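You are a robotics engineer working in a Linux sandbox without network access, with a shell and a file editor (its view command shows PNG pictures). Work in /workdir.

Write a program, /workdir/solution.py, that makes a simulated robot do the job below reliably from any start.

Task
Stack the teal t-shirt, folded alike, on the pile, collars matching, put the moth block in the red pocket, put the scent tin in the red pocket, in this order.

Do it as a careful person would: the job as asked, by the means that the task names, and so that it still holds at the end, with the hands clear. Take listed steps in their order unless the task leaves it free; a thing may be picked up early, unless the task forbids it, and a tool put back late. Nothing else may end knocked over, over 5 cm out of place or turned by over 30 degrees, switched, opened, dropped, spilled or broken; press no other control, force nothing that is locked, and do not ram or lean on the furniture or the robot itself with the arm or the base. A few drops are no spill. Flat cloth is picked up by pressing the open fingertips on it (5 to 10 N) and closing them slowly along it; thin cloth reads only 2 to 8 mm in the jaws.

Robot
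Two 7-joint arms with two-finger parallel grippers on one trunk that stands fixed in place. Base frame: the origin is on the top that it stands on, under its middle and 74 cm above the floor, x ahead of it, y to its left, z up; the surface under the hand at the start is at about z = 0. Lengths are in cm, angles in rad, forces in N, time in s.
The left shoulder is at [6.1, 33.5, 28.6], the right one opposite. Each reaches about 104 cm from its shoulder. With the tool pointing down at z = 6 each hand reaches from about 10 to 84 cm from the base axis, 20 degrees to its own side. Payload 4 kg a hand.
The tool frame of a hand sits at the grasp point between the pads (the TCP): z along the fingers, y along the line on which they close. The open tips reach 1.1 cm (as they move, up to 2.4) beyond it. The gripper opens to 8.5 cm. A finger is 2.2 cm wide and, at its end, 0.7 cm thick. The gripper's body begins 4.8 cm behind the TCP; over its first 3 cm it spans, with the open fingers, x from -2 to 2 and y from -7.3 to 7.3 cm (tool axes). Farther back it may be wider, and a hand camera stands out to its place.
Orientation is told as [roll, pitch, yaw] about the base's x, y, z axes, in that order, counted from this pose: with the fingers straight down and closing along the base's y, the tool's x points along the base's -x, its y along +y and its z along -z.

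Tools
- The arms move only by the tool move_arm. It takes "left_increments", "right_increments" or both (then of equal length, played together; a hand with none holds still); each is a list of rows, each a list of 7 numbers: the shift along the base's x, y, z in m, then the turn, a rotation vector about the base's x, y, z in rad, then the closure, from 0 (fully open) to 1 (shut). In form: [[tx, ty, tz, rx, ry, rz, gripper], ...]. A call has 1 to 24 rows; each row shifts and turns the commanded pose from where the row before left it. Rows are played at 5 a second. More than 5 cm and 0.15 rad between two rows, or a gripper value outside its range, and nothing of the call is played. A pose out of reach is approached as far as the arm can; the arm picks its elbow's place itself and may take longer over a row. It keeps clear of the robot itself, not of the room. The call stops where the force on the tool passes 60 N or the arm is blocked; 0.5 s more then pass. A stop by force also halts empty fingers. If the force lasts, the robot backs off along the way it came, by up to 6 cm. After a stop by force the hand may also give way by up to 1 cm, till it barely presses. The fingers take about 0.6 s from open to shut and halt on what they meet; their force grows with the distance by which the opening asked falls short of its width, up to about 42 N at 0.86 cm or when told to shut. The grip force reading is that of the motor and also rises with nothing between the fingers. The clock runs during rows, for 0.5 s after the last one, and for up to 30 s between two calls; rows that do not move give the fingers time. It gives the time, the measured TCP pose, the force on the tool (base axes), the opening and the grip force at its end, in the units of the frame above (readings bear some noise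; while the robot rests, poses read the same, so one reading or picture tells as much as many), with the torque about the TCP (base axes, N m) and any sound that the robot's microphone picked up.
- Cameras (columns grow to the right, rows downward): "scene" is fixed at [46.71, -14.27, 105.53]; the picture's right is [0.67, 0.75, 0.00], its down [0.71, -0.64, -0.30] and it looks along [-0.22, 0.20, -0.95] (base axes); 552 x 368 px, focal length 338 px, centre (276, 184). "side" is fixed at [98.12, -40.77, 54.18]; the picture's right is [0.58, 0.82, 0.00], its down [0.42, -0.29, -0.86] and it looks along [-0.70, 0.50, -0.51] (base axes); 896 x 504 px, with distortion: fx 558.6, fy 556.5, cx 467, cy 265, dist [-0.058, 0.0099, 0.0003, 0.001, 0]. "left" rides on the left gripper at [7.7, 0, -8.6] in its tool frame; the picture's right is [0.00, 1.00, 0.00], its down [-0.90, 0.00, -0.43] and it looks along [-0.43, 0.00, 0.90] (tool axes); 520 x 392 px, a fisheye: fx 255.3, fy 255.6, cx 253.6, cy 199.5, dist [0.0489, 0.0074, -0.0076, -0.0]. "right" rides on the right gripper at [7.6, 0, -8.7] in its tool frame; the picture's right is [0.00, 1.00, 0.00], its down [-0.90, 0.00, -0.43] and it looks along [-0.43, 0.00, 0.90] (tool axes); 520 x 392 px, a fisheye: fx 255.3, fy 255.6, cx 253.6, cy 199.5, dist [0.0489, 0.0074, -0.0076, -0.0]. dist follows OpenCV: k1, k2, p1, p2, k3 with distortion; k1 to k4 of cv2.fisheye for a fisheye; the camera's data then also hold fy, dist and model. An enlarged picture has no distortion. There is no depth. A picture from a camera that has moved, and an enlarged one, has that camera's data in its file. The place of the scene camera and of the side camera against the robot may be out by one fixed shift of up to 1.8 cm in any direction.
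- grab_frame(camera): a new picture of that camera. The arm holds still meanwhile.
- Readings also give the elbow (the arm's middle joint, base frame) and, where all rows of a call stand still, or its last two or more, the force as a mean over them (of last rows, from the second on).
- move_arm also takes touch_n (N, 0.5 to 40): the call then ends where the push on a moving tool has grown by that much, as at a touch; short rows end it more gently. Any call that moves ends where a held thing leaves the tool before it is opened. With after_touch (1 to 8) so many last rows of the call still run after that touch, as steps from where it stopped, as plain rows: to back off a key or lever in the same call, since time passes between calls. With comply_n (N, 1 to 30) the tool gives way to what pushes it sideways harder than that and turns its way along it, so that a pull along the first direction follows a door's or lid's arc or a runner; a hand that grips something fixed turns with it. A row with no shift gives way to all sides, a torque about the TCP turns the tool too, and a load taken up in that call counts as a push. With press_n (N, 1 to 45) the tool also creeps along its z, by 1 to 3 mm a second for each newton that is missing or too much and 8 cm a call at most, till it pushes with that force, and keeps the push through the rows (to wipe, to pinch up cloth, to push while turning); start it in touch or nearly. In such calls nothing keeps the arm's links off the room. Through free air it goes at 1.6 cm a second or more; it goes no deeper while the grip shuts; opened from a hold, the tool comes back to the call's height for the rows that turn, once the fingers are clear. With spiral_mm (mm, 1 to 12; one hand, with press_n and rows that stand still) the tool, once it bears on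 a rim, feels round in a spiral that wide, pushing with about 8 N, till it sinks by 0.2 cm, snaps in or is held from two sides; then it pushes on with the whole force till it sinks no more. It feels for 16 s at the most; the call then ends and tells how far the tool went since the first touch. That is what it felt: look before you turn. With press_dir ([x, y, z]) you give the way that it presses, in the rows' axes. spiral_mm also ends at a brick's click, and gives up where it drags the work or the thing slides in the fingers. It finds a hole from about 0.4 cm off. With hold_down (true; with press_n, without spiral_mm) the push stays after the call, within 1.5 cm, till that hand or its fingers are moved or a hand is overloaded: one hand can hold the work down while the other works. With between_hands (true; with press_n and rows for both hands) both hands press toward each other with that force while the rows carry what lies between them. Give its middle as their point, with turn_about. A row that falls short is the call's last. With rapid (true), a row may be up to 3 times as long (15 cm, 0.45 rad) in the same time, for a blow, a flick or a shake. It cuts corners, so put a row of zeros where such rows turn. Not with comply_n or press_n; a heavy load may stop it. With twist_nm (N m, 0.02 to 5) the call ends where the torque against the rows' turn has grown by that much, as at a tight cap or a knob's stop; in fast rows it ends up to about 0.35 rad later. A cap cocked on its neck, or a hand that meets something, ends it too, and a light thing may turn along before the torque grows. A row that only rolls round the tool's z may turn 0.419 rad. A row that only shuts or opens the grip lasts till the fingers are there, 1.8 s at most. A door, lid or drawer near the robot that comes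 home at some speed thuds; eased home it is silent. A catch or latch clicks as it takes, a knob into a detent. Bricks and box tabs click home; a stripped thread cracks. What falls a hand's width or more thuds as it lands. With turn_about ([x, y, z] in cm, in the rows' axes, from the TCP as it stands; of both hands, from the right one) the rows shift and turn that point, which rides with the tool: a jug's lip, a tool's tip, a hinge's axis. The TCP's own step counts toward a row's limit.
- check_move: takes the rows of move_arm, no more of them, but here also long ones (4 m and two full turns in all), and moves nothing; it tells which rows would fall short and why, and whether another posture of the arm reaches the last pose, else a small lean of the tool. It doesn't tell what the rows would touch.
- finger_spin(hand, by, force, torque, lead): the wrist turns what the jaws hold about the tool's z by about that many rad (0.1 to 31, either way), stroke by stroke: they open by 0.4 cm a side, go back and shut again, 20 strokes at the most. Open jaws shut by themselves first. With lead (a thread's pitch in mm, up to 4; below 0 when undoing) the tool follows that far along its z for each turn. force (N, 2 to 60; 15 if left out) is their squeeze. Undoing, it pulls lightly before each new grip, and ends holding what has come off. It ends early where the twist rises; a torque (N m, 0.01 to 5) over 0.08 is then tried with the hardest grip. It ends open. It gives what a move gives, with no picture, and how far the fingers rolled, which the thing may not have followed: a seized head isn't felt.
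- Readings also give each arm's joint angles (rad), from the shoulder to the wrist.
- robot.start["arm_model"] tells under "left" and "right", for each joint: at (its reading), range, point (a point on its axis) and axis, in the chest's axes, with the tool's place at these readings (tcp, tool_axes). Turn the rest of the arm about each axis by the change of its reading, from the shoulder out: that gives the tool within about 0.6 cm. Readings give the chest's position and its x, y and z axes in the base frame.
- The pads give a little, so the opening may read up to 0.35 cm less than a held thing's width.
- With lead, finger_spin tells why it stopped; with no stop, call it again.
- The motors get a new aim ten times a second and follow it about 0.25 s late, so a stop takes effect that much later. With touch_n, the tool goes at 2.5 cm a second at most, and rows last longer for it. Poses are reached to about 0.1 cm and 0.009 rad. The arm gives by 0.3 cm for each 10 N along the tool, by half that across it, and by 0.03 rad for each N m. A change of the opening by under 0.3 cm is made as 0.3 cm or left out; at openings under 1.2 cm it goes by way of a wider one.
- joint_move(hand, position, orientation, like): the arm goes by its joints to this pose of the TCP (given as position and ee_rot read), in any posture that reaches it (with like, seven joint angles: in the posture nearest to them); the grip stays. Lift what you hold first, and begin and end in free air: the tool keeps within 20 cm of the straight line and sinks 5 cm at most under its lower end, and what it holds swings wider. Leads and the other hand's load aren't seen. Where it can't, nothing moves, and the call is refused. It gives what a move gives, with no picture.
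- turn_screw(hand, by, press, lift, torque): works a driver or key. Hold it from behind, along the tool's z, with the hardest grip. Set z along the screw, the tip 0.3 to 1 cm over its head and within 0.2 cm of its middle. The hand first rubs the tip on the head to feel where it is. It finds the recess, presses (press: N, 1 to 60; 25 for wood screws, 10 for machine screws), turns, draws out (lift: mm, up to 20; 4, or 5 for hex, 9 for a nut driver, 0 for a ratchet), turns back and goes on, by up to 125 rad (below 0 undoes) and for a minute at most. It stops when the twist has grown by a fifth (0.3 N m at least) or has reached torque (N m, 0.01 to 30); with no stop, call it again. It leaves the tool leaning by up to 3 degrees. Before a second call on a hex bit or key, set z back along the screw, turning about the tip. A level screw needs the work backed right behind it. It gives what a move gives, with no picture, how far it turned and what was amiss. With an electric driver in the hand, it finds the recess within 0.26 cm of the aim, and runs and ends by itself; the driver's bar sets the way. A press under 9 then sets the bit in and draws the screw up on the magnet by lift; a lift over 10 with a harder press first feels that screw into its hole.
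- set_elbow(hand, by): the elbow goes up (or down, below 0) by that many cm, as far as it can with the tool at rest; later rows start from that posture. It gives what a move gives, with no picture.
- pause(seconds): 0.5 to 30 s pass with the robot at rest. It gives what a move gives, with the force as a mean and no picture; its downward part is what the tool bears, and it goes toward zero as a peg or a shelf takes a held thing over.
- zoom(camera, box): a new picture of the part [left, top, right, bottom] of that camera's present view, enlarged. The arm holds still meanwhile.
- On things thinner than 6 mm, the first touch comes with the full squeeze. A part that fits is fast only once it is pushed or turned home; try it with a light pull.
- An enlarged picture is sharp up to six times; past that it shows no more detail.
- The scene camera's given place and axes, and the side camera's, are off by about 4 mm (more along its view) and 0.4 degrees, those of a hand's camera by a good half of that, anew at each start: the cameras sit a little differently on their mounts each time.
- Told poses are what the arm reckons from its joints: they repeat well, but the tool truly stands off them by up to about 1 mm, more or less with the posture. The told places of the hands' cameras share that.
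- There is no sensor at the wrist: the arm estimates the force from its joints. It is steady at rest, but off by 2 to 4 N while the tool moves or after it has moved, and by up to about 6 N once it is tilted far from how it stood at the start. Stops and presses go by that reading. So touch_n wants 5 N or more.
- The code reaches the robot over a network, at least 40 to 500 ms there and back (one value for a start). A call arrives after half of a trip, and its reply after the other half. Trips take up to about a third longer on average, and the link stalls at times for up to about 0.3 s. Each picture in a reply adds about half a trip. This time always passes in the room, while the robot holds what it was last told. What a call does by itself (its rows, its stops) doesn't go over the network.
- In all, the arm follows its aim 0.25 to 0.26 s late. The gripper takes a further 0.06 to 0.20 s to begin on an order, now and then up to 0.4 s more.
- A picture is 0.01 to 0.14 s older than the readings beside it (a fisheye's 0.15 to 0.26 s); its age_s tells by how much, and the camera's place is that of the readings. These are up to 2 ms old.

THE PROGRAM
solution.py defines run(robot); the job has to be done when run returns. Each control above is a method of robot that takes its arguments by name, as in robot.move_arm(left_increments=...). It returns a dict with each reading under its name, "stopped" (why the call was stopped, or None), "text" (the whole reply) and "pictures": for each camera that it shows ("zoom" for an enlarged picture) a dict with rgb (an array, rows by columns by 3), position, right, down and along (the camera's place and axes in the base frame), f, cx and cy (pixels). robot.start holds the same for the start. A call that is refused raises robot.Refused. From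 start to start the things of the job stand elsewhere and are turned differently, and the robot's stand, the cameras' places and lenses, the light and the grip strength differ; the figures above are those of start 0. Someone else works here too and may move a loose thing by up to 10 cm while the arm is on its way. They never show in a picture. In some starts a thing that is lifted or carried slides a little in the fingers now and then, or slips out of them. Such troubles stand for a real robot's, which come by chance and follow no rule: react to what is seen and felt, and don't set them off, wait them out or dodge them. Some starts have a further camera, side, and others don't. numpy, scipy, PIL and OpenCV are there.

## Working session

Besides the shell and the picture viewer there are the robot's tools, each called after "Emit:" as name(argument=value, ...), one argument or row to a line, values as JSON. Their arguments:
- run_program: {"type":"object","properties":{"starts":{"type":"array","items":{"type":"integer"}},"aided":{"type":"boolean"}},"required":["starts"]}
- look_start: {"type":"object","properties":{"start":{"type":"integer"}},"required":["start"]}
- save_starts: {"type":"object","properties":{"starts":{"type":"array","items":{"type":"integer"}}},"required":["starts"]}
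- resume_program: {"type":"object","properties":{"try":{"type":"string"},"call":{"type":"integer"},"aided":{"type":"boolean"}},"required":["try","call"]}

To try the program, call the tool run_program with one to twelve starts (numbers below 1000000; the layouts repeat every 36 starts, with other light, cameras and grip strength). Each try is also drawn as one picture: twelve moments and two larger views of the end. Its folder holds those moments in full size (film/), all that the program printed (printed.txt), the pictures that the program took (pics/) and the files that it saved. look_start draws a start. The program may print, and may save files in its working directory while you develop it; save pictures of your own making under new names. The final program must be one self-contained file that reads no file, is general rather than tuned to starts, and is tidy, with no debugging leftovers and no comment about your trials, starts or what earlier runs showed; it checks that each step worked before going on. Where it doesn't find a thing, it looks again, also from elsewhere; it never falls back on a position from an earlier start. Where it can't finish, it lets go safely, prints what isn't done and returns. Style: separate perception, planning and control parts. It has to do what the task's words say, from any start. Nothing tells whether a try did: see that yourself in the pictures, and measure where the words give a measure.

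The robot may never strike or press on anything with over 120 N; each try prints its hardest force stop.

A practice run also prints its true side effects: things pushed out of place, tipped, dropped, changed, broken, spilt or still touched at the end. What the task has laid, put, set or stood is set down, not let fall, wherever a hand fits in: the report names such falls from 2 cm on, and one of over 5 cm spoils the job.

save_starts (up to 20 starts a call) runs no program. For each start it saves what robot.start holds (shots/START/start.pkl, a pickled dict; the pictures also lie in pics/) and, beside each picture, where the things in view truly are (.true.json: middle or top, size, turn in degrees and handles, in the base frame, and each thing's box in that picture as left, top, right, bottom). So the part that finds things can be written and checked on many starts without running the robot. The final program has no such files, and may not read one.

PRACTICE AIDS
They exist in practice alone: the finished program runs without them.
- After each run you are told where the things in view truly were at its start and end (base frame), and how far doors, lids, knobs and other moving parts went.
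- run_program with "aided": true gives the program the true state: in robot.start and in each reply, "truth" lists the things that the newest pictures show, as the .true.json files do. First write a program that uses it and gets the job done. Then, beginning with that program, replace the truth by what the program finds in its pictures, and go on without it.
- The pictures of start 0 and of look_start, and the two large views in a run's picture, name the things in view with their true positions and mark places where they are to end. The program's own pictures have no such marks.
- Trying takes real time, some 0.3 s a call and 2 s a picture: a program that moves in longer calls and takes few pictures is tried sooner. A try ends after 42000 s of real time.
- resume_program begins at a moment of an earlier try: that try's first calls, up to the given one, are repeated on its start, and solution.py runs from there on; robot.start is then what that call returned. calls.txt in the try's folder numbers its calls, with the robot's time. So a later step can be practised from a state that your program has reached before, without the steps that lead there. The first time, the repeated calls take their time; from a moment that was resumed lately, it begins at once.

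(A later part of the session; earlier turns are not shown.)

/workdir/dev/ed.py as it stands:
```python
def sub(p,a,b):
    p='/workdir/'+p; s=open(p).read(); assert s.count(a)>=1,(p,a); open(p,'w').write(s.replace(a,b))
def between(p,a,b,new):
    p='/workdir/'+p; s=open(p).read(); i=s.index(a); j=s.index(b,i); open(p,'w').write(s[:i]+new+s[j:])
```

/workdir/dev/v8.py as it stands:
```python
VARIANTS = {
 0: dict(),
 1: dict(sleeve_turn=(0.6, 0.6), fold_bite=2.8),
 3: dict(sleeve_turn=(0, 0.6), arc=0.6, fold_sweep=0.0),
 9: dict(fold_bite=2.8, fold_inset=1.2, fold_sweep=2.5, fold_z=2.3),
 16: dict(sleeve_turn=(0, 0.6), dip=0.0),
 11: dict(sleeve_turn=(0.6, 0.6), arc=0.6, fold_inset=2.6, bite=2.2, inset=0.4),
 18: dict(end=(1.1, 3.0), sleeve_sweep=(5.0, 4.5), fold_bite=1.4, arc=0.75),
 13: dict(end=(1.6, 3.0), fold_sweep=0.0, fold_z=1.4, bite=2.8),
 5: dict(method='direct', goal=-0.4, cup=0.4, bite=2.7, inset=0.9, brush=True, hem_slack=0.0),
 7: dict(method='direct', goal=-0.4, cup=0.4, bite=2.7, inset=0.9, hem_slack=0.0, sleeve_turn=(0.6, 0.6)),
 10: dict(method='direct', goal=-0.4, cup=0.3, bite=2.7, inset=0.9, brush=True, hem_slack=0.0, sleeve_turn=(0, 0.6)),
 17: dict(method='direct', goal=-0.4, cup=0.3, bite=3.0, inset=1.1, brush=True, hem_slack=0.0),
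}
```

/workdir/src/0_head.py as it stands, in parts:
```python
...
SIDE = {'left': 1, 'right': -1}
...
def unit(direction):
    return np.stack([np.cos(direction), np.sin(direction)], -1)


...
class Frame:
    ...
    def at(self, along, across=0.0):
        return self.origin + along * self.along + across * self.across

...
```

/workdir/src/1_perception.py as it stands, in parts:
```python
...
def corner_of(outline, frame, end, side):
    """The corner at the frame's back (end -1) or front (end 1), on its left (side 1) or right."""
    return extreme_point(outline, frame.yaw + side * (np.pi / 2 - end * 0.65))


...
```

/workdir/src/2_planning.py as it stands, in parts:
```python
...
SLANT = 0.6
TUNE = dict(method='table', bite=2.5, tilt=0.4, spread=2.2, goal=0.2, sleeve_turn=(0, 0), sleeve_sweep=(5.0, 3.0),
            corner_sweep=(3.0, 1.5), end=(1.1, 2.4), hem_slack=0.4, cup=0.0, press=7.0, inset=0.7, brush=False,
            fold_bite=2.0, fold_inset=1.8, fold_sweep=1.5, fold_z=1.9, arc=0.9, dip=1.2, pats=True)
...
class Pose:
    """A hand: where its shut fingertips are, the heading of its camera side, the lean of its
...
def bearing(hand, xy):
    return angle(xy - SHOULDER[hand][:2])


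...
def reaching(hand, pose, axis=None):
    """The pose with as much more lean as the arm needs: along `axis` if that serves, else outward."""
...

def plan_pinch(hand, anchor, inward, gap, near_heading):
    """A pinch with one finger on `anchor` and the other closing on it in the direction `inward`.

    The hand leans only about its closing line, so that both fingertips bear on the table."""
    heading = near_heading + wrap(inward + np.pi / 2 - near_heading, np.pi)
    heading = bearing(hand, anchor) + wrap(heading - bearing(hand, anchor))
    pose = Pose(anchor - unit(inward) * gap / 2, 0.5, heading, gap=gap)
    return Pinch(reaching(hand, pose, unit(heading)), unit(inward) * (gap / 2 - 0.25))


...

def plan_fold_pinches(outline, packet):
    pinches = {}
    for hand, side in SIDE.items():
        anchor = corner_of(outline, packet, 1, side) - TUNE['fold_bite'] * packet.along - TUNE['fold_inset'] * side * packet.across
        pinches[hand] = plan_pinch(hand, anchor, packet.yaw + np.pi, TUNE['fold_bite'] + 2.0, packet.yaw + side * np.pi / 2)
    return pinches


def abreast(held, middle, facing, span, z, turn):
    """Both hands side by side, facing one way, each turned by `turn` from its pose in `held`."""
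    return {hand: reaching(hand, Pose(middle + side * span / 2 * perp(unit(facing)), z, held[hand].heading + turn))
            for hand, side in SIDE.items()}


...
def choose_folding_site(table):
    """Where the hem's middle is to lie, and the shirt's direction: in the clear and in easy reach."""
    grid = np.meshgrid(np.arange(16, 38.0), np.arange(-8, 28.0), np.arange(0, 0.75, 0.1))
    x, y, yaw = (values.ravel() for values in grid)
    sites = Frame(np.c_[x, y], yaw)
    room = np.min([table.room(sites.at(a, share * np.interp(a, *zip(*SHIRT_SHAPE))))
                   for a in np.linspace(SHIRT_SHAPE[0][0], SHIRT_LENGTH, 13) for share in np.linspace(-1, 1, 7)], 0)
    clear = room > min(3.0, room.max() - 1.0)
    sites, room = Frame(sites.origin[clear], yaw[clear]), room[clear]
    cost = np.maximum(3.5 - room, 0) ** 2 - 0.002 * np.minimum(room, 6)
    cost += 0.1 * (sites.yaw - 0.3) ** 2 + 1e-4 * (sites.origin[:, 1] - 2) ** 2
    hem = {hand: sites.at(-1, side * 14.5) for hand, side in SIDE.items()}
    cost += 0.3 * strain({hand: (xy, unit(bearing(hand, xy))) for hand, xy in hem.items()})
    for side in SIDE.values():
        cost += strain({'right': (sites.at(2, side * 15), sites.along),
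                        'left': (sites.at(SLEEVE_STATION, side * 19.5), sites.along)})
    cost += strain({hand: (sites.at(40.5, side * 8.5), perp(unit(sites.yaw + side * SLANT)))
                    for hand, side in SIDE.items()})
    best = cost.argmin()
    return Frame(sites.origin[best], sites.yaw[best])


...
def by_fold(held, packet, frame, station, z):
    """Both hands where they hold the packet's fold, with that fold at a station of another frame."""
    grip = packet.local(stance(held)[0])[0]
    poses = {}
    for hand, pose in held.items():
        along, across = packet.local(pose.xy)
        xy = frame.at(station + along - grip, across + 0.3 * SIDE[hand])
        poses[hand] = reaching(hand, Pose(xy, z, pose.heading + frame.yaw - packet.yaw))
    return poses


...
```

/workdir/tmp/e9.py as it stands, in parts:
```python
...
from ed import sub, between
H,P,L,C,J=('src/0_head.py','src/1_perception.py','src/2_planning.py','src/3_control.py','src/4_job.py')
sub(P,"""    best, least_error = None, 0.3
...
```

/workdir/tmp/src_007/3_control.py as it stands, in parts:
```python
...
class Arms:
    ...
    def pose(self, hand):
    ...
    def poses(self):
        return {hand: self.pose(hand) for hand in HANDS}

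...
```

```bash
cd /workdir; cat src/4_job.py
```

```text
# -------------------------------------------------------------------------------- the job

class Job:
    """Looks, decides what comes next, has it done, and looks again."""

    LOOKOUTS = ((31, -28), (50, -35), (28, -52), (24, -12), (48, -12), (50, -56))

    def __init__(self, robot):
        self.arms = Arms(robot)
        self.table = self.pile = self.pocket = None
        self.shirt_at = np.array([44.0, 32.0])
        self.flat = None
        self.is_untouched = True
        self.loose_side = np.zeros(2)
        self.times_laid = 0
        self.has_seemed_moved = False
        self.places, self.stowed = {}, {}

    def park(self, hand, out=36):
        rest = look_pose(hand, (38, SIDE[hand] * out), 36.0)
        if self.arms.miss({hand: rest}) > 12:
            self.arms.swing(hand, rest)

    def look_down(self, hand, xy, z=44.0):
        """A picture from above a place, with the other hand out of the way."""
        self.arms.rise(12)
        self.park(OTHER[hand])
        if self.arms.width(hand) < FULL_GAP - 0.5:
            self.arms.follow({hand: self.arms.pose(hand).moved(rise=1.0, gap=FULL_GAP)})
        self.arms.swing(hand, look_pose(hand, xy, z))
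        return self.arms.look(hand)

    # the scene

    def on_table(self, point):
        return point[0] < self.table.far and self.pile.distance(point) > 2 and self.pocket.distance(point) > 1

    def survey(self):
        views = []
        for lookout in self.LOOKOUTS:
            views.append(self.look_down('right', lookout))
            self.pocket = find_pocket(views[-1])
            self.pile = find_pile(views[-1])
            if self.pile and self.pocket:
                break
        else:
            raise Trouble('the pile and the red pocket were not found')
        views.append(self.look_down('right', self.pile.at(0, 4), 38.0))
        self.update_tray(views[-1])
        far = find_table_edge(views[-1], 0)
        view = self.look_down('left', self.shirt_at)
        self.table = Table(max(far, find_table_edge(view, 0)), find_table_edge(view, 1), [])
        outline = find_shirt(view, 0.3)
        if outline is not None:
            self.shirt_at = outline.mean(0)
        for item in (BLOCK, TIN):
            found = (find_item(view, item, DISH_FLOOR, self.on_table) for view in views)
            self.places[item] = next((place for place in found if place), None) or self.locate(item)
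        self.table.obstacles = self.obstacles()

    def update_tray(self, view):
        self.pocket = find_pocket(view) or self.pocket
        self.pile = find_pile(view) or self.pile
        if abs(self.pile.yaw - self.pocket.yaw) < 0.08:
            self.pile.yaw = self.pocket.yaw

    def obstacles(self):
        block, tin = (self.places[item].origin for item in (BLOCK, TIN))
        return [Frame((block + tin) / 2, angle(tin - block), *DISH_SIZE),
                Frame(self.pocket.at(0, -TRAY_SIZE[1] / 2 + POCKET_SIZE[1] / 2 + 0.75), self.pocket.yaw, *TRAY_SIZE),
                Frame(SHOULDER['left'][:2], 0.0, 11, 11), Frame(np.array([2.0, 0.0]), 0.0, 11, 10)]

    # the shirt

    def see_shirt(self):
        """A view from right above the shirt, and its outline."""
        for spot in (None, None, (44, 30), (40, 0), (40, -30), (30, 40), None):
            aim = self.shirt_at if spot is None else np.array(spot, float)
            view = self.look_down('left' if aim[1] > -10 else 'right', aim)
            outline = find_shirt(view, 0.3)
            if outline is not None:
                self.shirt_at = (outline.min(0) + outline.max(0)) / 2
                is_heap = np.ptp(outline, axis=0).max() < 32
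                if view.sees_whole(outline, 0.3) and norm(self.shirt_at - aim) < (4 if is_heap else 12):
                    return view, outline
        raise Trouble('the teal t-shirt was not found')

    def take_cloth(self, pinches, outline, surface=0.0, hover=6.0):
        """Goes to both pinches, makes sure that the cloth has not been moved meanwhile, and takes it."""
        above = {hand: reaching(hand, pinch.pose.but(z=hover)) for hand, pinch in pinches.items()}
        for hand, pose in above.items():
            crossing = np.clip(-SIDE[hand] * pose.xy[1] - 12, 0, 14)
            self.arms.swing(hand, reaching(hand, pose.moved([0, SIDE[hand] * crossing], 8.0)))
        self.arms.follow(above, counts=(3,))
        is_there = [still_there(self.arms.look(hand), outline, pinches[hand].pose.xy, surface + 0.3) for hand in HANDS]
        if not all(is_there) and not self.has_seemed_moved:
            self.has_seemed_moved = True
            raise Trouble('the shirt seems to have been moved')
        self.has_seemed_moved = False
        return self.arms.pinch(pinches, surface)

    def drop_at_end(self, hands, way=0):
        """Lets go of the shirt where it has been drawn to (by both hands: leftward, way 1, or rightward)."""
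        self.arms.release({hand: [self.arms.pose(hand).moved(rise=rise, gap=7.0) for rise in (0, 7)] for hand in hands})
        self.forget_shape(choose_lane(self.table) + [0, 22])
        self.loose_side = np.array([0, -way])

    def forget_shape(self, shirt_at):
        self.shirt_at, self.flat, self.is_untouched = shirt_at, None, False
        self.loose_side, self.times_laid = np.zeros(2), 0

    def shake_out(self, outline):
        """Hangs the shirt from two corners (in a heap that is untouched, its cuffs) and lays it along the lane."""
        right, left = find_corners(outline, self.loose_side)
        room = self.table.room(np.array([right.at(2), left.at(2)])).min()
        if norm(left.origin - right.origin) < 21 or room < 3.5:
            return self.fetch(plan_single_pinch(outline, self.table))
        held = self.take_cloth(plan_corner_pinches(right, left), outline, hover=10.0)
        span, z = (CUFF_SPAN, 36) if self.is_untouched else (min(stance(held)[2], 44), 46)
        self.arms.carry(plan_hoist(held, choose_lane(self.table), span, z))
        if not self.is_untouched:
            self.arms.stretch(44)
        self.hook('hoisted')
        self.arms.carry(plan_drag(self.arms.poses(), 1))
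        self.drop_at_end(HANDS, 1)

    def fetch(self, pinches):
        """Takes the shirt with one hand from where two have no room, feeling for how high it lies."""
        (hand, pinch), = pinches.items()
        self.park(OTHER[hand], 56)
        self.arms.swing(hand, reaching(hand, pinch.pose.but(z=14.0)))
        self.arms.follow({hand: pinch.pose}, touch_n=8)
        self.arms.pinch(pinches, max(self.arms.pose(hand).z - 0.5, 0.0))
        self.trail_out(hand)

    def trail_out(self, hand):
        self.park(OTHER[hand], 56)
        self.arms.carry(plan_trail(hand, self.arms.pose(hand), choose_lane(self.table)))
        self.drop_at_end([hand])

    def turn_over(self, outline, hem):
        held = self.take_cloth(plan_hem_pinches(outline, hem), outline)
        self.arms.carry(plan_hoist(held, choose_lane(self.table) + [-3, 41], stance(held)[2] + 1, 46))
        self.arms.carry(plan_drag(self.arms.poses(), -1))
        self.drop_at_end(HANDS, -1)

    def lay_flat(self, outline, hem):
        site = choose_folding_site(self.table)
        held = self.take_cloth(plan_hem_pinches(outline, hem), outline)
        lift, lay = plan_lay_flat(held, hem, site)
        self.arms.carry(lift)
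        self.hook('hem up')
        self.arms.carry(lay)
        self.arms.release({hand: sweeping(hand, pose, -site.along, 2.5) for hand, pose in self.arms.poses().items()})
        self.shirt_at = site.at(SHIRT_LENGTH / 2)
        self.flat = site
        self.times_laid += 1

    def fold_side(self, outline, shirt, side, half_width):
        held = self.take_cloth(plan_side_pinches(outline, shirt, side), outline)
        self.arms.carry(plan_side_fold(held, shirt, side, half_width), step=3.5)
        now, way = self.arms.poses(), -side * shirt.across
        self.arms.release({'right': sweeping('right', now['right'], way, TUNE['corner_sweep'][side > 0]),
                           'left': drawing('left', now['left'], way) if TUNE['sleeve_turn'][side > 0] else sweeping('left', now['left'], way, TUNE['sleeve_sweep'][side > 0])})

    def double(self, outline, strip):
        self.hook('strip')
        held = self.take_cloth(plan_shoulder_pinches(outline, strip), outline, surface=0.4)
        stops = plan_doubling(held, strip, self.pile.length + 1.5)
        self.arms.carry(stops[:1], step=3.5)
        self.arms.carry(stops[1:], step=3.5)
        self.arms.release({hand: sweeping(hand, pose, -unit(strip.yaw - SIDE[hand] * SLANT), 2.5)
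                           for hand, pose in self.arms.poses().items()})
        self.shirt_at = strip.at(8)

    def transfer(self, outline, packet):
        self.hook('packet')
        self.update_tray(self.look_down('right', self.pile.at(0, 4), 38.0))
        held = self.take_cloth(plan_fold_pinches(outline, packet), outline, surface=0.4)
        lift, _ = plan_transfer(held, packet, self.pile)
        self.arms.carry(lift[:1], step=4.0)
        self.arms.carry(lift[1:], step=4.0)
        self.hook('hanging')
        self.follow_pocket(find_pocket_by_end(self.arms.look('left'), self.pocket.yaw))
        _, lay = plan_transfer(held, packet, self.pile)
        self.arms.carry(lay[:3], step=2.5)
        self.hook('turning')
        self.arms.carry(lay[3:], step=2.5)
        self.hook('laid')
        self.arms.release({hand: sweeping(hand, pose, self.pile.along, TUNE['fold_sweep'])
                           for hand, pose in self.arms.poses().items()})
        self.forget_shape(self.pile.origin)

    def stack(self, outline, strip):
        self.hook('strip')
        self.update_tray(self.look_down('right', self.pile.at(0, 4), 38.0))
        held = self.take_cloth(plan_shoulder_pinches(outline, strip), outline, surface=0.4)
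        lift = plan_strip_lift(held, strip)
        self.arms.carry(lift[:1], step=4.0)
        self.arms.carry(lift[1:], step=4.0)
        over_pile = plan_stacking(held, strip, self.pile)[0]
        self.arms.carry([over_pile, over_pile], step=4.0, counts=(1, 2))
        self.hook('hanging')
        self.follow_pocket(find_pocket_by_end(self.arms.look('right'), self.pocket.yaw))
        stops = plan_stacking(held, strip, self.pile)
        self.arms.carry(stops[:-3], step=3.0)
        self.hook('turning')
        self.arms.carry(stops[-3:], step=3.0)
        self.hook('laid')
        now = self.arms.poses()
        ways = {hand: -unit(self.pile.yaw - side * SLANT) for hand, side in SIDE.items()}
        self.arms.release({hand: sweeping(hand, now[hand], ways[hand], 2.5) for hand in HANDS})
        self.forget_shape(self.pile.origin)

    def pat_down(self):
        self.hook('stacked')
        self.park('left')
        pats = plan_pats(self.pile)
        self.arms.swing('right', pats[0].moved(rise=4.0))
        self.arms.follow(*({'right': pose} for pose in pats))
        self.hook('patted')

    def take_off_pile(self):
        self.fetch({'right': plan_plain_pinch('right', self.pile.at(-6.5, -6), self.pile.yaw, self.pile.across)})

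    def follow_pocket(self, pocket):
        """If the pocket has plainly been moved, the pile on the same tray has gone with it."""
        if pocket and 2.5 < norm(pocket.origin - self.pocket.origin) < 14:
            self.pile = replace(self.pile, origin=pocket.at(*self.pocket.local(self.pile.origin)), yaw=pocket.yaw)
            self.pocket = pocket

    def put_shirt_down(self):
        """After a mishap: puts the cloth back where it was taken if that is near, else trails it out."""
        arms = self.arms
        holding = [hand for hand in HANDS if arms.holds_cloth(hand)]
        if holding and arms.miss({hand: arms.pinched[hand] for hand in holding}) < 20:
            arms.follow({hand: arms.pinched[hand].moved(rise=0.5) for hand in holding})
        elif len(holding) == 1:
            self.trail_out(holding[0])
        arms.let_go()

    def hook(self, name):
        pass

    def advance_shirt(self):
        """Does the step that the shirt's present shape calls for; true once it has been stacked."""
        view, outline = self.see_shirt()
        goal = self.pile.width + TUNE['goal']
        shirt = self.flat and find_hem(outline, self.flat.yaw, 21)
        if shirt and shirt.length > SHIRT_LENGTH - 4:
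            if shirt.width > 29 and print_area(view, outline, 0.3) > 15:
                self.turn_over(outline, shirt)
                return False
            if shirt.width > 29:
                self.flat = shirt
                self.fold_side(outline, shirt, -1, goal / 2 - 0.2)
                return False
            if shirt.width > goal + 3.5 and self.flat.width:
                body = replace(self.flat, origin=shirt.at(0, (shirt.width - self.flat.width) / 2))
                self.fold_side(outline, body, 1, goal / 2 - 0.2)
                return False
            strip = find_hem(outline, shirt.yaw, 36)
            if strip and abs(strip.width - goal) < 3.5:
                if TUNE['method'] == 'table':
                    self.double(outline, strip)
                    return False
                self.stack(outline, strip)
                return True
        packet = self.flat and find_packet(outline, self.flat.yaw)
        if packet and abs(packet.length - self.pile.length - 1.5) < 4 and abs(packet.width - goal) < 4:
            self.transfer(outline, packet)
            return True
        for yaw in np.arange(1.6, -4.6, -0.4):
            hem = find_hem(outline, yaw, 13)
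            if hem and 28 < hem.width < 35 and self.times_laid < 2:
                self.lay_flat(outline, hem)
                return False
        self.shake_out(outline)
        return False

    def stack_shirt(self):
        mishaps = 0
        for _ in range(24):
            try:
                if mishaps:
                    self.put_shirt_down()
                if mishaps == 3:
                    self.forget_shape(self.shirt_at)
                if self.advance_shirt():
                    self.pat_down()
                    fault = find_fault(self.look_down('right', self.pile.origin, 34.0), self.pile)
                    if not fault:
                        return
                    print(f'Folding the t-shirt again: {fault}.')
                    self.take_off_pile()
                mishaps = 0
            except Trouble as trouble:
                print(f'Trying again: {trouble}.')
                mishaps += 1
        raise Trouble('the t-shirt could not be folded neatly')

    # the block and the tin

    def locate(self, item):
        known = self.places.get(item)
        for spot in ([] if known is None else [known.origin + [4, 0]]) + list(self.LOOKOUTS):
            place = find_item(self.look_down('right', spot, 36.0), item, DISH_FLOOR, self.on_table)
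            if place:
                return place
        raise Trouble(f'the {item.name} was not found')

    def pick(self, item):
        """Hovers over the item till it is seen right under the hand, then takes it."""
        arms = self.arms
        for _ in range(4):
            grasp = plan_grasp(item, self.places[item], DISH_FLOOR)
            hover = reaching('right', grasp.moved(-9 * grasp.lean, 9.0))
            arms.swing('right', hover)
            place = find_item(arms.look('right'), item, DISH_FLOOR, self.on_table)
            is_under = place and norm(place.origin - grasp.xy) < 2.5
            self.places[item] = place or self.locate(item)
            if is_under:
                break
        else:
            raise Trouble(f'the {item.name} does not keep its place')
        grasp = plan_grasp(item, place, DISH_FLOOR)
        arms.follow({'right': grasp.moved(-3.5 * grasp.lean, 3.5)})
        arms.follow({'right': grasp}, touch_n=10)
        if arms.miss({'right': grasp}) > 0.6:
            raise Trouble(f'the fingers did not get round the {item.name}')
        arms.follow({'right': grasp.but(gap=item.length - 0.75)}, counts=(3,))
        self.check_held(item)
        return grasp.but(gap=item.length - 0.75)

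    def check_held(self, item):
        if abs(self.arms.width('right') - item.length) > 0.5:
            raise Trouble(f'the {item.name} is not in the hand')

    def is_in_pocket(self, item):
        view = self.look_down('right', self.pocket.origin, 26.0)
        self.pocket = find_pocket(view) or self.pocket
        place = find_item(view, item, POCKET_FLOOR, lambda point: self.pocket.distance(point) < 0)
        if place:
            self.stowed[item] = place.origin
        return place is not None

    def deliver(self, item, held):
        """Sets the held item on the pocket's floor, at another spot if something is in the way."""
        arms = self.arms
        for attempt, station in enumerate(choose_stations(self.pocket, self.stowed.values())):
            way, down = plan_delivery(held, DISH_FLOOR, self.pocket, self.pile, station)
            if attempt:
                way = [arms.pose('right').but(z=way[-1].z), way[-1]]
            arms.follow(*({'right': pose} for pose in way), step=3.5)
            self.check_held(item)
            arms.follow({'right': down}, touch_n=9)
            if arms.miss({'right': down}) < 1.4:
                opened = arms.pose('right').but(gap=item.length + 1.5)
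                arms.follow({'right': opened}, {'right': opened.moved(-6 * opened.lean, 6.0)}, counts=(3,))
                return
        raise Trouble(f'the {item.name} did not get into the pocket')

    def stow(self, item):
        for _ in range(5):
            if self.is_in_pocket(item):
                return
            try:
                self.deliver(item, self.pick(item))
            except Trouble as trouble:
                print(f'Trying again: {trouble}.')
                self.arms.let_go()
        if not self.is_in_pocket(item):
            raise Trouble(f'the {item.name} was not seen in the pocket')


def run(robot):
    job = Job(robot)
    steps = [('finding the things', job.survey),
             ('stacking the teal t-shirt on the pile', job.stack_shirt),
             ('putting the moth block in the red pocket', lambda: job.stow(BLOCK)),
             ('putting the scent tin in the red pocket', lambda: job.stow(TIN))]
    for index, (_, step) in enumerate(steps):
        try:
            step()
        except (Trouble, robot.Refused) as trouble:
            print(f'Stopped: {trouble}. Not done: {"; ".join(name for name, _ in steps[index:])}.')
            job.arms.let_go()
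            return
    print('Done.')
```

```bash
cd /workdir; cat dev/build.py dev/tail.py dev/mockall.sh; wc -l dev/mock*.py; cat dev/mock2.py
```

```text
"""build.py final | dev [variants.py]"""
import sys,glob
s=''.join(open(f).read() for f in sorted(glob.glob('/workdir/src/[0-9]_*.py')))
if sys.argv[1]=='dev': s+=open('/workdir/dev/tail.py').read().replace('#VARIANTS#',open(sys.argv[2]).read() if len(sys.argv)>2 else '')
open('/workdir/solution.py','w').write(s)


# ============================ development only ============================
import os as _os, time as _time, traceback as _tb, inspect as _inspect
VARIANTS = {}
#VARIANTS#
_START = int(_os.getcwd().split('start')[-1].split('_')[0])
TUNE.update(VARIANTS.get(_START, {}))
_LOG = open('log.txt', 'w')
def _log(*a): print(*a, file=_LOG, flush=True)
class _Spy:
    def __init__(s, robot): s.r = robot; s.start = robot.start; s.Refused = robot.Refused; s.n = 0; s.t0 = _time.time(); s.clock = robot.start['clock']; s.pics = 0; s.job = None
    def __getattr__(s, name):
        def call(**kw):
            s.n += 1; t = _time.time()
            if t - s.t0 > TUNE.get('cap', 5200): raise RuntimeError('time cap')
            who = [f.function for f in _inspect.stack(0)[1:9] if f.function not in ('follow', 'run', '_run', '<lambda>', 'advance_shirt', 'stack_shirt', '<module>')][:3]
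            try: r = getattr(s.r, name)(**kw)
            except s.Refused as e:
                _log(f'#{s.n} {name} {who} REFUSED {e}'); raise
            head = f"#{s.n} [{_time.time()-s.t0:.0f}s] {'<'.join(who)} {name} real {_time.time()-t:.0f}"
            if name in ('grab_frame', 'zoom'):
                T = {x['name']: x for x in r.get('truth') or []}
                _log(head, kw, {k: {a: b for a, b in v.items() if a in ('centre', 'own_corners', 'neck', 'top_z', 'lies_open', 'yaw', 'corners')} for k, v in T.items() if k[:4] in ('teal', 'moth', 'scen')})
                return r
            if 'clock' in r:
                line = ''
                for h in HANDS:
                    if kw.get('hand') == h or h + '_increments' in kw:
                        line += f" | {h[0]} {np.round(r[h+'_position'],1).tolist()} w {r[h+'_grip_width']} g {r[h+'_gripper_force']} F {r[h+'_ft_force']} q {np.round(r[h+'_joint angles'],1).tolist()}".replace(', ', ' ')
                _log(head, f"sim {r['clock']-s.clock:.1f}", 'STOP ' + str(r['stopped']) if r['stopped'] else '', line); s.clock = r['clock']
                for l in r['text'].split('\n'):
                    if l and not l.startswith(('clock', 'left_', 'right_', 'chest')) and 'joints allow' not in l: _log('    !', l[:300])
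            return r
        return call
def _save(name, view, z):
    cv2.imwrite(name + '.png', (view.map(z)[..., ::-1] * 205).clip(0, 255).astype(np.uint8))
_see = Job.see_shirt
def _see_shirt(self):
    view, outline = _see(self); self.k = getattr(self, 'k', 0) + 1; _save(f'shirt{self.k}', view, 0.3)
    h = self.flat and find_hem(outline, self.flat.yaw, 21)
    _log('PACKET', self.flat and find_packet(outline, self.flat.yaw))
    _log('SHIRT', self.k, h, h and side_edges(outline, h, 2, 41)[::12, 1:].round(1).T.tolist()); return view, outline
Job.see_shirt = _see_shirt
def _shot(self, name):
    r = self.arms.robot; cam = 'side' if 'side' in r.start['pictures'] else 'scene'
    cv2.imwrite(f'{name}_side.png', r.grab_frame(camera=cam)['pictures'][cam]['rgb'][..., ::-1])
def _zoom(self, name, hand, point, half):
    v = self.arms.look(hand); u = v.pixels(point); box = [int(max(0, u[0] - half)), int(max(0, u[1] - half)), int(min(520, u[0] + half)), int(min(392, u[1] + half))]
    cv2.imwrite(name + '_zoom.png', self.arms.robot.zoom(camera=hand, box=box)['pictures']['zoom']['rgb'][..., ::-1]); return v
def _low_look(self, name):
    p = self.pile; self.arms.swing('right', reaching('right', Pose(p.at(-12, -12), 14.0, p.yaw + 0.8, 0.9 * unit(p.yaw + 0.8), FULL_GAP)))
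    _zoom(self, name + '_low', 'right', np.r_[p.origin, PILE_TOP], 150)
def _top_look(self, name):
    self.look_down('right', self.pile.origin, 34.0); v = _zoom(self, name, 'right', np.r_[self.pile.origin, PILE_TOP], 115); _save(name, v, PILE_TOP + 1)
    o = find_shirt(v, 6.2); l = self.pile.local(o); _log('MISFITS', name, self.pile, (np.array([-l[:, 0].min() - 12.1, l[:, 0].max() - 11.1, -l[:, 1].min() - 9.6, l[:, 1].max() - 9.6]).round(1), round(area(o)), find_fault(v, self.pile)))
def _hook(self, name):
    _log('HOOK', name); a = self.arms
    drop = TUNE.get('drop')
    if drop and drop[0] == name:
        TUNE['drop'] = None; a.follow({drop[1]: a.pose(drop[1]).moved(rise=0.3, gap=4.0)}, counts=(3,)); raise Trouble('dropped on purpose')
    if name in ('strip', 'packet'): _zoom(self, name, 'left', np.r_[self.shirt_at, 0], 130)
    if name in ('hanging', 'turning', 'laid') or name == 'hoisted' and not self.is_untouched: _shot(self, name + str(getattr(self, 'k', '') if name == 'hoisted' else ''))
    if name == 'stacked': _top_look(self, name)
    if name == 'patted':
        _top_look(self, name); _low_look(self, name)
        if not TUNE.get('redo') and not TUNE.get('may_redo'): globals()['find_fault'] = lambda *a: None
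        if TUNE.pop('redo', None): self.take_off_pile(); raise Trouble('redo on purpose')
Job.hook = _hook
_site = choose_folding_site
def choose_folding_site(table):
    s = _site(table); _log('SITE', s.origin, round(s.yaw, 2), 'far', round(table.far), 'left', round(table.left)); return s
_run = run
def run(robot):
    _log('TUNE', TUNE)
    try: _run(_Spy(robot))
    except Exception:
        _log(_tb.format_exc()); print(_tb.format_exc()[-600:])
cd /workdir; (for i in ${@:-$(seq 0 19)}; do echo $i; done | xargs -P2 -I{} sh -c 'python3 dev/mock2.py {} > tmp/mock_{}.txt 2>&1'); for i in ${@:-$(seq 0 19)}; do cat tmp/mock_$i.txt; done | grep -v "'arms') [12]" | grep -v "mast') [23]" | grep -v -E "RuntimeWarn|dq\*=" | sed 's/misfits.*print 0.0 | //' | cut -c1-700
   26 dev/mock.py
  107 dev/mock2.py
  133 total
"""Offline stand-in: arm kinematics, flat-shaded pictures and a scripted shirt."""
import sys,os,pickle,json,glob,numpy as np,cv2
sys.path[:0]=['/workdir','/workdir/dev']
from kin import Arm,R0; import data
from scipy.spatial.transform import Rotation as Rot
n=int(sys.argv[1]); d=f'/workdir/tmp/dry_start{n}'; os.makedirs(d,exist_ok=True); os.chdir(d)
import solution as S
def shape(f,k):
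    s=[x for x in data.snaps('/workdir/runs/004_start8') if 'left' in x[0]][k]; C=S.find_shirt(S.View(data.pic(s[0])),.3); return f(C).local(C)
def heapframe(C): a,b=S.find_corners(C,np.zeros(2)); return S.Frame(a.origin,S.angle(b.origin-a.origin))
HEAP=shape(heapframe,0); OUT=shape(lambda C:S.find_hem(C,1.6,13),1); FLAT=shape(lambda C:S.find_hem(C,.3,20),2)
def seg(p,q,a,b):
    t=np.linspace(0,1,12)[:,None]; return np.linalg.norm((p+t*(q-p))[:,None]-(a+t*(b-a))[None],axis=2).min()
class Mock:
    class Refused(Exception): pass
    def __init__(s):
        s.start=pickle.load(open(f'/workdir/shots/{n}/start.pkl','rb')); s.T=T=data.truth(n); s.s=dict(s.start,text='',stopped=None); s.worst={}
        s.arm={h:Arm(s.start,h) for h in S.HANDS}
        for a in s.arm.values(): a.rng[2]=[-1e-3,1e-3]
        s.q={h:np.array(s.start[h+'_joint angles']) for h in S.HANDS}; s.fresh={h:True for h in S.HANDS}
        t=np.array(T['teal t-shirt']['own_corners'])[:,:2]; f=S.Frame(t[2],S.angle(t[3]-t[2])); f.origin=f.at(-1.6); s.put(f,HEAP)
        s.left=T['teal t-shirt']['centre'][1]+16; s.far=61.2 if n in(9,14,16) else 71.3
        if 'red pocket' in T: p=T['red pocket']; s.pocket=S.Frame(np.array(p['top'][:2]),np.radians(p['yaw']-90))
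        else: s.pocket=S.Frame(np.array([53.,-28]),0.)
        s.items={i:S.Frame(np.array(T[i.name]['centre'][:2]),np.radians(T[i.name]['yaw']+90)) for i in(S.BLOCK,S.TIN)}; s.held=None
        s.left=max(s.left,s.pocket.origin[1]+66)
    def put(s,f,L,z=.3): s.shirt=np.c_[f.origin+L[:,:1]*f.along+L[:,1:]*f.across,np.full(len(L),z)]
    def warn(s,key,val,msg):
        import inspect; w=[f.function for f in inspect.stack(0) if f.function in('survey','fetch','trail_out','turn_over','shake_out','lay_flat','fold_side','double','transfer','stack','stow','see_shirt','pat_down','put_shirt_down','stack_shirt')][0]
        k=(w,key)
        if val>s.worst.get(k,(-1e9,))[0]: s.worst[k]=(val,msg)
    def set(s,h,p,R,q0):
        q0=np.array(q0,float); q0[2]=0; q,ep,er=s.arm[h].ik(np.array(p),R,q0,150); s.q[h]=q
        if ep>.5 or er>.05: s.warn(h+' short',ep+10*er,f'{np.round(p)} {ep:.1f} {er:.2f} q{q.round(1)}')
        if abs(q[6])>2.85: s.warn(h+' j7',abs(q[6]),f'{q[6]:.2f}')
        s.s[h+'_position']=list(p); s.s[h+'_ee_rot']=list(R.as_euler('xyz')); s.s[h+'_joint angles']=list(q)
    def caps(s,h):
        x,R,P,A=s.arm[h].fk(s.q[h]); sh=S.SHOULDER[h]; g=3.0+.27*s.s[h+'_grip_width']
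        return dict(base=(sh*[1,1,0],sh,4.7),upper=(sh,P[3],4.7),fore=(P[3],P[5],4.5),wrist=(P[5],x-R[:,2]*13,4.4),knuckle=(x-R[:,2]*6.5-R[:,1]*g,x-R[:,2]*6.5+R[:,1]*g,2),cam=(x+R@[7.7,0,-8.6],x+R@[7.7,0,-12],2.6))
    def clear(s):
        if any(s.fresh.values()): return
        L,Rr=s.caps('left'),s.caps('right'); M=dict(mast=(np.array([2,0,0.]),np.array([2,0,100.]),2))
        own=lambda C:({k:C[k] for k in('wrist','knuckle','cam')},{k:C[k] for k in('base','upper')})
        for nm,(A,B) in dict(arms=(L,Rr),lmast=(L,M),rmast=(Rr,M),lown=own(L),rown=own(Rr)).items():
            c,w=min((seg(a[0],a[1],b[0],b[1])-a[2]-b[2],(i,j)) for i,a in A.items() for j,b in B.items())
            if c<3: s.warn(nm,-c,f"{c:.1f} {w} L{np.round(s.s['left_position'])} R{np.round(s.s['right_position'])}")
    def joint_move(s,hand,position,orientation,like):
        s.s=dict(s.s); s.fresh[hand]=False; s.set(hand,position,Rot.from_euler('xyz',orientation),like); s.clear(); return s.s
    def move_arm(s,**k):
        s.s=dict(s.s); H=[h for h in S.HANDS if h+'_increments' in k]; N=len(k[H[0]+'_increments']); assert N<=24
        for i in range(N):
            for h in H:
                r=k[h+'_increments'][i]; assert np.linalg.norm(r[:3])<=.05 and np.linalg.norm(r[3:6])<=.15 and 0<=r[6]<=1,r
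                p=np.array(s.s[h+'_position'])+np.array(r[:3])*100; R=Rot.from_rotvec(r[3:6])*Rot.from_euler('xyz',s.s[h+'_ee_rot'])
                if s.fresh[h]: s.s[h+'_position']=list(p)
                else: s.set(h,p,R,s.q[h])
                w=max(.3,8.5*(1-r[6]))
                if h=='right':
                    tip=(p+2.4*R.apply([0,0,-1])); hd=S.angle(R.apply([0,1,0]))
                    for it,f in s.items.items():
                        if s.held is None and np.linalg.norm(f.origin-tip[:2])<1 and tip[2]<2 and w<it.length: s.held=it
                    if s.held:
                        s.items[s.held]=S.Frame(tip[:2],hd)
                        if w>s.held.length: s.held=None
                        else: w=s.held.length
                s.s[h+'_grip_width']=w
            if i%2==(N-1)%2: s.clear()
        s.s['clock']+=.5+.2*N; return s.s
    def zoom(s,camera,box): return dict(s.s,pictures=dict(zoom=s.start['pictures']['left']))
    def grab_frame(s,camera):
        if camera not in S.HANDS: return dict(s.s,pictures=s.start['pictures'])
        R=Rot.from_euler('xyz',s.s[camera+'_ee_rot']).as_matrix()@R0
        c=dict(s.start['pictures'][camera],position=s.s[camera+'_position']+R@[7.7,0,-8.6],right=R@[0,1,0],down=R@[-.902,0,-.431],along=R@[-.431,0,.902],rgb=np.full((392,520,3),(150,100,60),np.uint8))
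        V=S.View(c); im=c['rgb']
        def poly(P,col,dense=True):
            P=np.array(P,float)
            if dense: P=np.vstack([a+np.linspace(0,1,60)[:,None]*(b-a) for a,b in zip(P,np.roll(P,-1,0))])
            l=(P-V.origin)@V.axes.T; r=np.linalg.norm(l[:,:2],axis=1); t=np.arctan2(r,l[:,2]); u=V.centre+V.focal*l[:,:2]*(np.where(t<1.3,t*np.polyval(V.lens,t*t),t*1.07)/r)[:,None]
            u=(u*16).astype(np.int32); cv2.fillPoly(im,[u if dense is not None else cv2.convexHull(u)],col,cv2.LINE_AA,4)
        box=lambda f,a,b,z:[[*f.at(i*a/2,j*b/2),z] for i,j in((1,1),(1,-1),(-1,-1),(-1,1))]
        poly([[s.far,s.left,0],[s.far,s.left-128,0],[s.far-80,s.left-128,0],[s.far-80,s.left,0]],(200,200,200))
        poly(box(S.Frame(s.pocket.at(0,-11.5),s.pocket.yaw),28,31,3.2),(180,137,97)); poly(box(s.pocket,26.8,6.8,3.6),(170,45,42)); poly(box(s.pocket,25.6,5.6,3.6),(180,137,97))
        poly(box(S.Frame(s.pocket.at(0,-15.25),s.pocket.yaw),21.8,18.1,4.2),(205,127,74))
        for it,f in s.items.items(): poly(S.solid_points(it,f,.4),(150,105,178) if it.is_round else (190,102,80),None)
        poly(s.shirt,(60,135,125),False)
        if s.shirt[0,2]>5: poly(box(S.Frame(s.shirt[:,:2].mean(0),0.),7,7,5.8),(200,185,70))
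        if s.s[camera+'_grip_width']>6:
            for x in(150,365): cv2.fillPoly(im,[np.array([[x-12,240],[x+12,240],[x+(x-257)*.6+45,392],[x+(x-257)*.6-45,392]],np.int32)],(25,25,25))
        return dict(s.s,pictures={camera:c})
M=Mock(); BOX=np.array([[a*11.,b*9] for a,b in((1,1),(1,-1),(-1,-1),(-1,1))])
def after(name,fn):
    old=getattr(S.Job,name)
    def new(self,*a): r=old(self,*a); fn(self,*a); return r
    setattr(S.Job,name,new)
after('shake_out',lambda j,o:M.put(S.Frame(j.shirt_at+[4.5,-13.5],1.65),OUT))
after('trail_out',lambda j,*a:M.put(S.Frame(j.shirt_at+[2,-18],1.5),HEAP))
after('lay_flat',lambda j,*a:M.put(j.flat,FLAT))
def folded(j,o,f,side,hw):
    L=f.local(M.shirt[:,:2]); L[:,1]=side*np.minimum(side*L[:,1],hw); M.put(f,L)
after('fold_side',folded)
after('double',lambda j,o,f:M.put(S.Frame(f.at(8),f.yaw),np.vstack([a+np.linspace(0,1,30)[:,None]*(b-a) for a,b in zip(BOX,np.roll(BOX,-1,0))]),1.))
for nm in('stack','transfer'): after(nm,lambda j,*a:M.put(j.pile,np.vstack([a+np.linspace(0,1,30)[:,None]*(b-a) for a,b in zip(BOX,np.roll(BOX,-1,0))]),5.8))
import io,contextlib; o=io.StringIO()
with contextlib.redirect_stdout(o): S.run(M)
site=[l for l in open('log.txt') if l.startswith('SITE')]
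print(n,o.getvalue().replace('\n',' | ')[-700:],site and site[0][5:-1],f"clock {M.s['clock']:.0f}")
for k,v in M.worst.items(): print('    ',k,v[1])
```

```bash
cd /workdir; cat dev/mock.py dev/ed.py; ls runs | head -80
```

```text
"""Kinematic dry run: catches coding errors before a costly try."""
import sys,pickle,json,glob,os,numpy as np
from scipy.spatial.transform import Rotation as Rot
class Mock:
    class Refused(Exception): pass
    def __init__(s,n):
        s.start=pickle.load(open(f'/workdir/shots/{n}/start.pkl','rb')); T={}
        for f in glob.glob(f'/workdir/shots/{n}/pics/*.true.json'):
            for t in json.load(open(f))['things']: T[t['name']]=t
        s.T=T; s.start['truth']=list(T.values()); s.s=dict(s.start); s.s['text']=''
    def fix(s,h):
        R=Rot.from_euler('xyz',s.s[h+'_ee_rot']); p=s.s[h+'_position']; az=np.arctan2(p[1]-(33.5 if h=='left' else -33.5),p[0]-6)
        d=R.apply([0,0,-1]); t=np.arccos(np.clip(-d[2],-1,1)); lean=d[:2]/np.sinc(t/np.pi); x=(Rot.from_rotvec([lean[1],-lean[0],0]).inv()*R).apply([-1,0,0])
        j=(np.arctan2(x[1],x[0])-az)*(-1 if h=='left' else 1); q=list(s.s[h+'_joint angles']); q[6]=q[6]+(j-q[6]+np.pi)%(2*np.pi)-np.pi; s.s[h+'_joint angles']=q
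        if abs(q[6])>2.8: print('   MOCK j7',h,q[6])
    def joint_move(s,hand,position,orientation,like=None):
        s.s=dict(s.s); s.s[hand+'_position']=position; s.s[hand+'_ee_rot']=orientation; s.s[hand+'_joint angles']=like; s.fix(hand); return s.s
    def move_arm(s,**k):
        s.s=dict(s.s); big=3 if k.get('rapid') else 1
        for h in('left','right'):
            rows=k.get(h+'_increments',[]); assert len(rows)<=24
            for r in rows:
                assert np.linalg.norm(r[:3])<=.05*big and np.linalg.norm(r[3:6])<=.15*big and 0<=r[6]<=1,r
                s.s[h+'_position']=list(np.array(s.s[h+'_position'])+np.array(r[:3])*100); s.s[h+'_ee_rot']=list((Rot.from_rotvec(r[3:6])*Rot.from_euler('xyz',s.s[h+'_ee_rot'])).as_euler('xyz')); s.fix(h)
        s.s['clock']+=.5+.2*max(len(k.get(h+'_increments',[])) for h in('left','right')); return s.s
    def grab_frame(s,camera): return dict(s.s,truth=list(s.T.values()),pictures=s.start['pictures'])
def sub(p,a,b):
    p='/workdir/'+p; s=open(p).read(); assert s.count(a)>=1,(p,a); open(p,'w').write(s.replace(a,b))
def between(p,a,b,new):
    p='/workdir/'+p; s=open(p).read(); i=s.index(a); j=s.index(b,i); open(p,'w').write(s[:i]+new+s[j:])
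002_start0
003_start3
003_start6
003_start8
004_start0
004_start11
004_start18
004_start3
004_start4
004_start6
004_start8
004_start9
005_start0
005_start1
005_start13
005_start14
005_start17
005_start19
005_start2
005_start3
005_start4
005_start5
005_start7
005_start9
006_start0
006_start1
006_start14
006_start19
006_start2
006_start3
006_start4
006_start5
006_start6
006_start7
006_start8
006_start9
007_start0
007_start1
007_start10
007_start11
007_start12
007_start15
007_start16
007_start18
007_start3
007_start5
007_start7
007_start9
```

```bash
cd /workdir; python3 dev/build.py dev dev/v8.py; time bash dev/mockall.sh 0 1 3 5 7 9 10 11 13 16 17 18 | cut -c1-200 | head -80
```

```text
0 Done. |  [26. 18.] 0.1 far 71 left 62 clock 114
     ('double', 'right short') [20.  6.  4.] 0.7 0.08 q[ 1.2  0.6  0.   2.3 -3.   0.2  0.9]
     ('pat_down', 'right j7') 2.86
1 Done. |  [23.  4.] 0.3 far 71 left 55 clock 112
3 Done. |  [24.  0.] 0.3 far 71 left 47 clock 114
5 Done. |  [24.  0.] 0.3 far 71 left 58 clock 106
     ('stack', 'left j7') -2.92
7 Done. |  [26.  4.] 0.2 far 71 left 53 clock 104
     ('fold_side', 'arms') -1.2 ('upper', 'fore') L[54.  5. 12.] R[28.  4. 13.]
     ('see_shirt', 'arms') -1.2 ('upper', 'fore') L[54.  5. 14.] R[28.  4. 14.]
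     ('stack', 'left j7') -2.95
9 Done. |  [20.  4.] 0.6 far 61 left 55 clock 113
     ('double', 'left j7') -3.01
     ('see_shirt', 'left j7') -3.01
     ('transfer', 'left j7') -3.04
     ('transfer', 'left short') [20.  6. 30.] 0.9 0.05 q[ 1.   0.   0.   1.9 -0.   1.3 -3. ]
10 Done. |  [26. 18.] 0.0 far 71 left 66 clock 105
     ('fold_side', 'arms') -4.5 ('upper', 'fore') L[54. 13. 12.] R[29. 17. 13.]
     ('see_shirt', 'arms') -5.5 ('upper', 'fore') L[54. 13. 14.] R[29. 17. 14.]
11 Done. |  [24.  2.] 0.2 far 71 left 44 clock 115
     ('fold_side', 'arms') -0.2 ('upper', 'fore') L[52.  4. 12.] R[26.  3. 13.]
     ('see_shirt', 'arms') -0.3 ('upper', 'fore') L[52.  4. 14.] R[26.  3. 14.]
13 Done. |  [24.  0.] 0.3 far 71 left 59 clock 116
     ('transfer', 'left j7') -3.05
     ('transfer', 'left short') [ 32. -39.  30.] 0.6 0.06 q[ 1.2  0.9  0.   0.6 -0.1  1.2 -3.1]
16 Done. |  [21.  7.] 0.7 far 61 left 57 clock 115
     ('double', 'left j7') -3.05
     ('see_shirt', 'left j7') -3.05
     ('transfer', 'left j7') -3.03
     ('transfer', 'left short') [22.  5. 30.] 1.2 0.07 q[ 0.9  0.   0.   1.8 -0.1  1.3 -3. ]
17 Done. |  [26. 17.] 0.1 far 71 left 61 clock 106
18 Done. |  [24.  0.] 0.3 far 71 left 48 clock 117
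     ('transfer', 'left j7') -3.05
real	0m50.337s
user	1m28.697s
sys	0m7.302s
```

```bash
cd /workdir; cat > tmp/e12.py <<'EOF'
import sys; sys.path.insert(0,'/workdir/dev')
from ed import *
P='src/2_planning.py'
between(P,'def plan_fold_pinches','def abreast','''def plan_fold_pinches(outline, packet):
    """Both cameras are on the right, so the left hand leans away to make room for its own."""
    pinches = {}
    for hand, side in SIDE.items():
        anchor = corner_of(outline, packet, 1, side) - TUNE['fold_bite'] * packet.along - TUNE['fold_inset'] * side * packet.across
        pinches[hand] = plan_pinch(hand, anchor, packet.yaw + np.pi, TUNE['fold_bite'] + 2.0, packet.yaw - np.pi / 2,
                                   0.4 * (hand == 'left'))
    return pinches


''')
sub(P,"def plan_pinch(hand, anchor, inward, gap, near_heading):","def plan_pinch(hand, anchor, inward, gap, near_heading, tilt=0.0):")
sub(P,"pose = Pose(anchor - unit(inward) * gap / 2, 0.5, heading, gap=gap)","pose = Pose(anchor - unit(inward) * gap / 2, 0.5, heading, tilt * unit(heading), gap)")
sub(P,"""        poses[hand] = reaching(hand, Pose(xy, z, pose.heading + frame.yaw - packet.yaw))
""","""        heading = pose.heading + frame.yaw - packet.yaw
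        poses[hand] = reaching(hand, Pose(xy, z, heading, 0.4 * (hand == 'left') * unit(heading)), unit(heading))
""")
sub(P,"""    best = cost.argmin()
""","""    cost += 3 * np.maximum(sites.yaw + np.pi / 2 - SLANT - bearing('left', sites.at(-3, 9)) - 2.6, 0) ** 2
    best = cost.argmin()
""")
EOF
python3 tmp/e12.py
cat > dev/v8.py <<'EOF'
VARIANTS = {
 0: dict(),
 1: dict(sleeve_turn=(0.6, 0.6), fold_bite=2.8),
 3: dict(sleeve_turn=(0, 0.6), arc=0.6, fold_sweep=0.0),
 9: dict(fold_bite=2.8, fold_inset=1.2, fold_sweep=2.5, fold_z=2.3),
 16: dict(dip=0.0),
 11: dict(sleeve_turn=(0.6, 0), arc=0.6, fold_inset=2.6, bite=2.2, inset=0.4),
 18: dict(end=(1.1, 3.0), sleeve_sweep=(5.0, 4.5), fold_bite=1.4, arc=0.75),
 13: dict(end=(1.6, 3.0), fold_sweep=0.0, fold_z=1.4, bite=2.8),
 5: dict(method='direct', goal=-0.4, cup=0.4, bite=2.7, inset=0.9, brush=True, hem_slack=0.0, sleeve_turn=(0, 0.6)),
 7: dict(method='direct', goal=-0.4, cup=0.4, bite=2.7, inset=0.9, hem_slack=0.0, sleeve_turn=(0.6, 0)),
 10: dict(method='direct', goal=-0.4, cup=0.3, bite=2.7, inset=0.9, brush=True, hem_slack=0.0),
 17: dict(method='direct', goal=-0.4, cup=0.3, bite=3.0, inset=1.1, brush=True, hem_slack=0.0),
}
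EOF
python3 dev/build.py dev dev/v8.py; time bash dev/mockall.sh 0 1 3 5 7 9 10 11 13 16 17 18 | cut -c1-200 | head -80
```

```text
0 Done. |  [26. 18.] 0.1 far 71 left 62 clock 114
     ('double', 'right short') [20.  6.  4.] 0.7 0.08 q[ 1.2  0.6  0.   2.3 -3.   0.2  0.9]
     ('pat_down', 'right j7') 2.86
1 Done. |  [23.  4.] 0.3 far 71 left 55 clock 112
     ('transfer', 'left j7') 2.85
3 Done. |  [24.  0.] 0.3 far 71 left 47 clock 114
5 Done. |  [24.  0.] 0.3 far 71 left 58 clock 106
     ('stack', 'left j7') -2.92
7 Done. |  [26.  4.] 0.2 far 71 left 53 clock 104
     ('stack', 'left j7') -2.95
9 Done. |  [19.  6.] 0.5 far 61 left 55 clock 113
     ('double', 'left j7') -2.93
     ('see_shirt', 'left j7') -2.94
10 Done. |  [26. 18.] 0.0 far 71 left 66 clock 105
11 Done. |  [24.  2.] 0.2 far 71 left 44 clock 115
13 Done. |  [24.  0.] 0.3 far 71 left 59 clock 116
16 Done. |  [21.  7.] 0.7 far 61 left 57 clock 115
     ('double', 'left j7') -3.05
     ('see_shirt', 'left j7') -3.05
     ('transfer', 'arms') 0.5 ('cam', 'wrist') L[31. 25.  4.] R[40. 14.  4.]
17 Done. |  [26. 17.] 0.1 far 71 left 61 clock 106
18 Done. |  [24.  0.] 0.3 far 71 left 48 clock 117
real	0m50.164s
user	1m29.218s
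sys	0m7.494s
```

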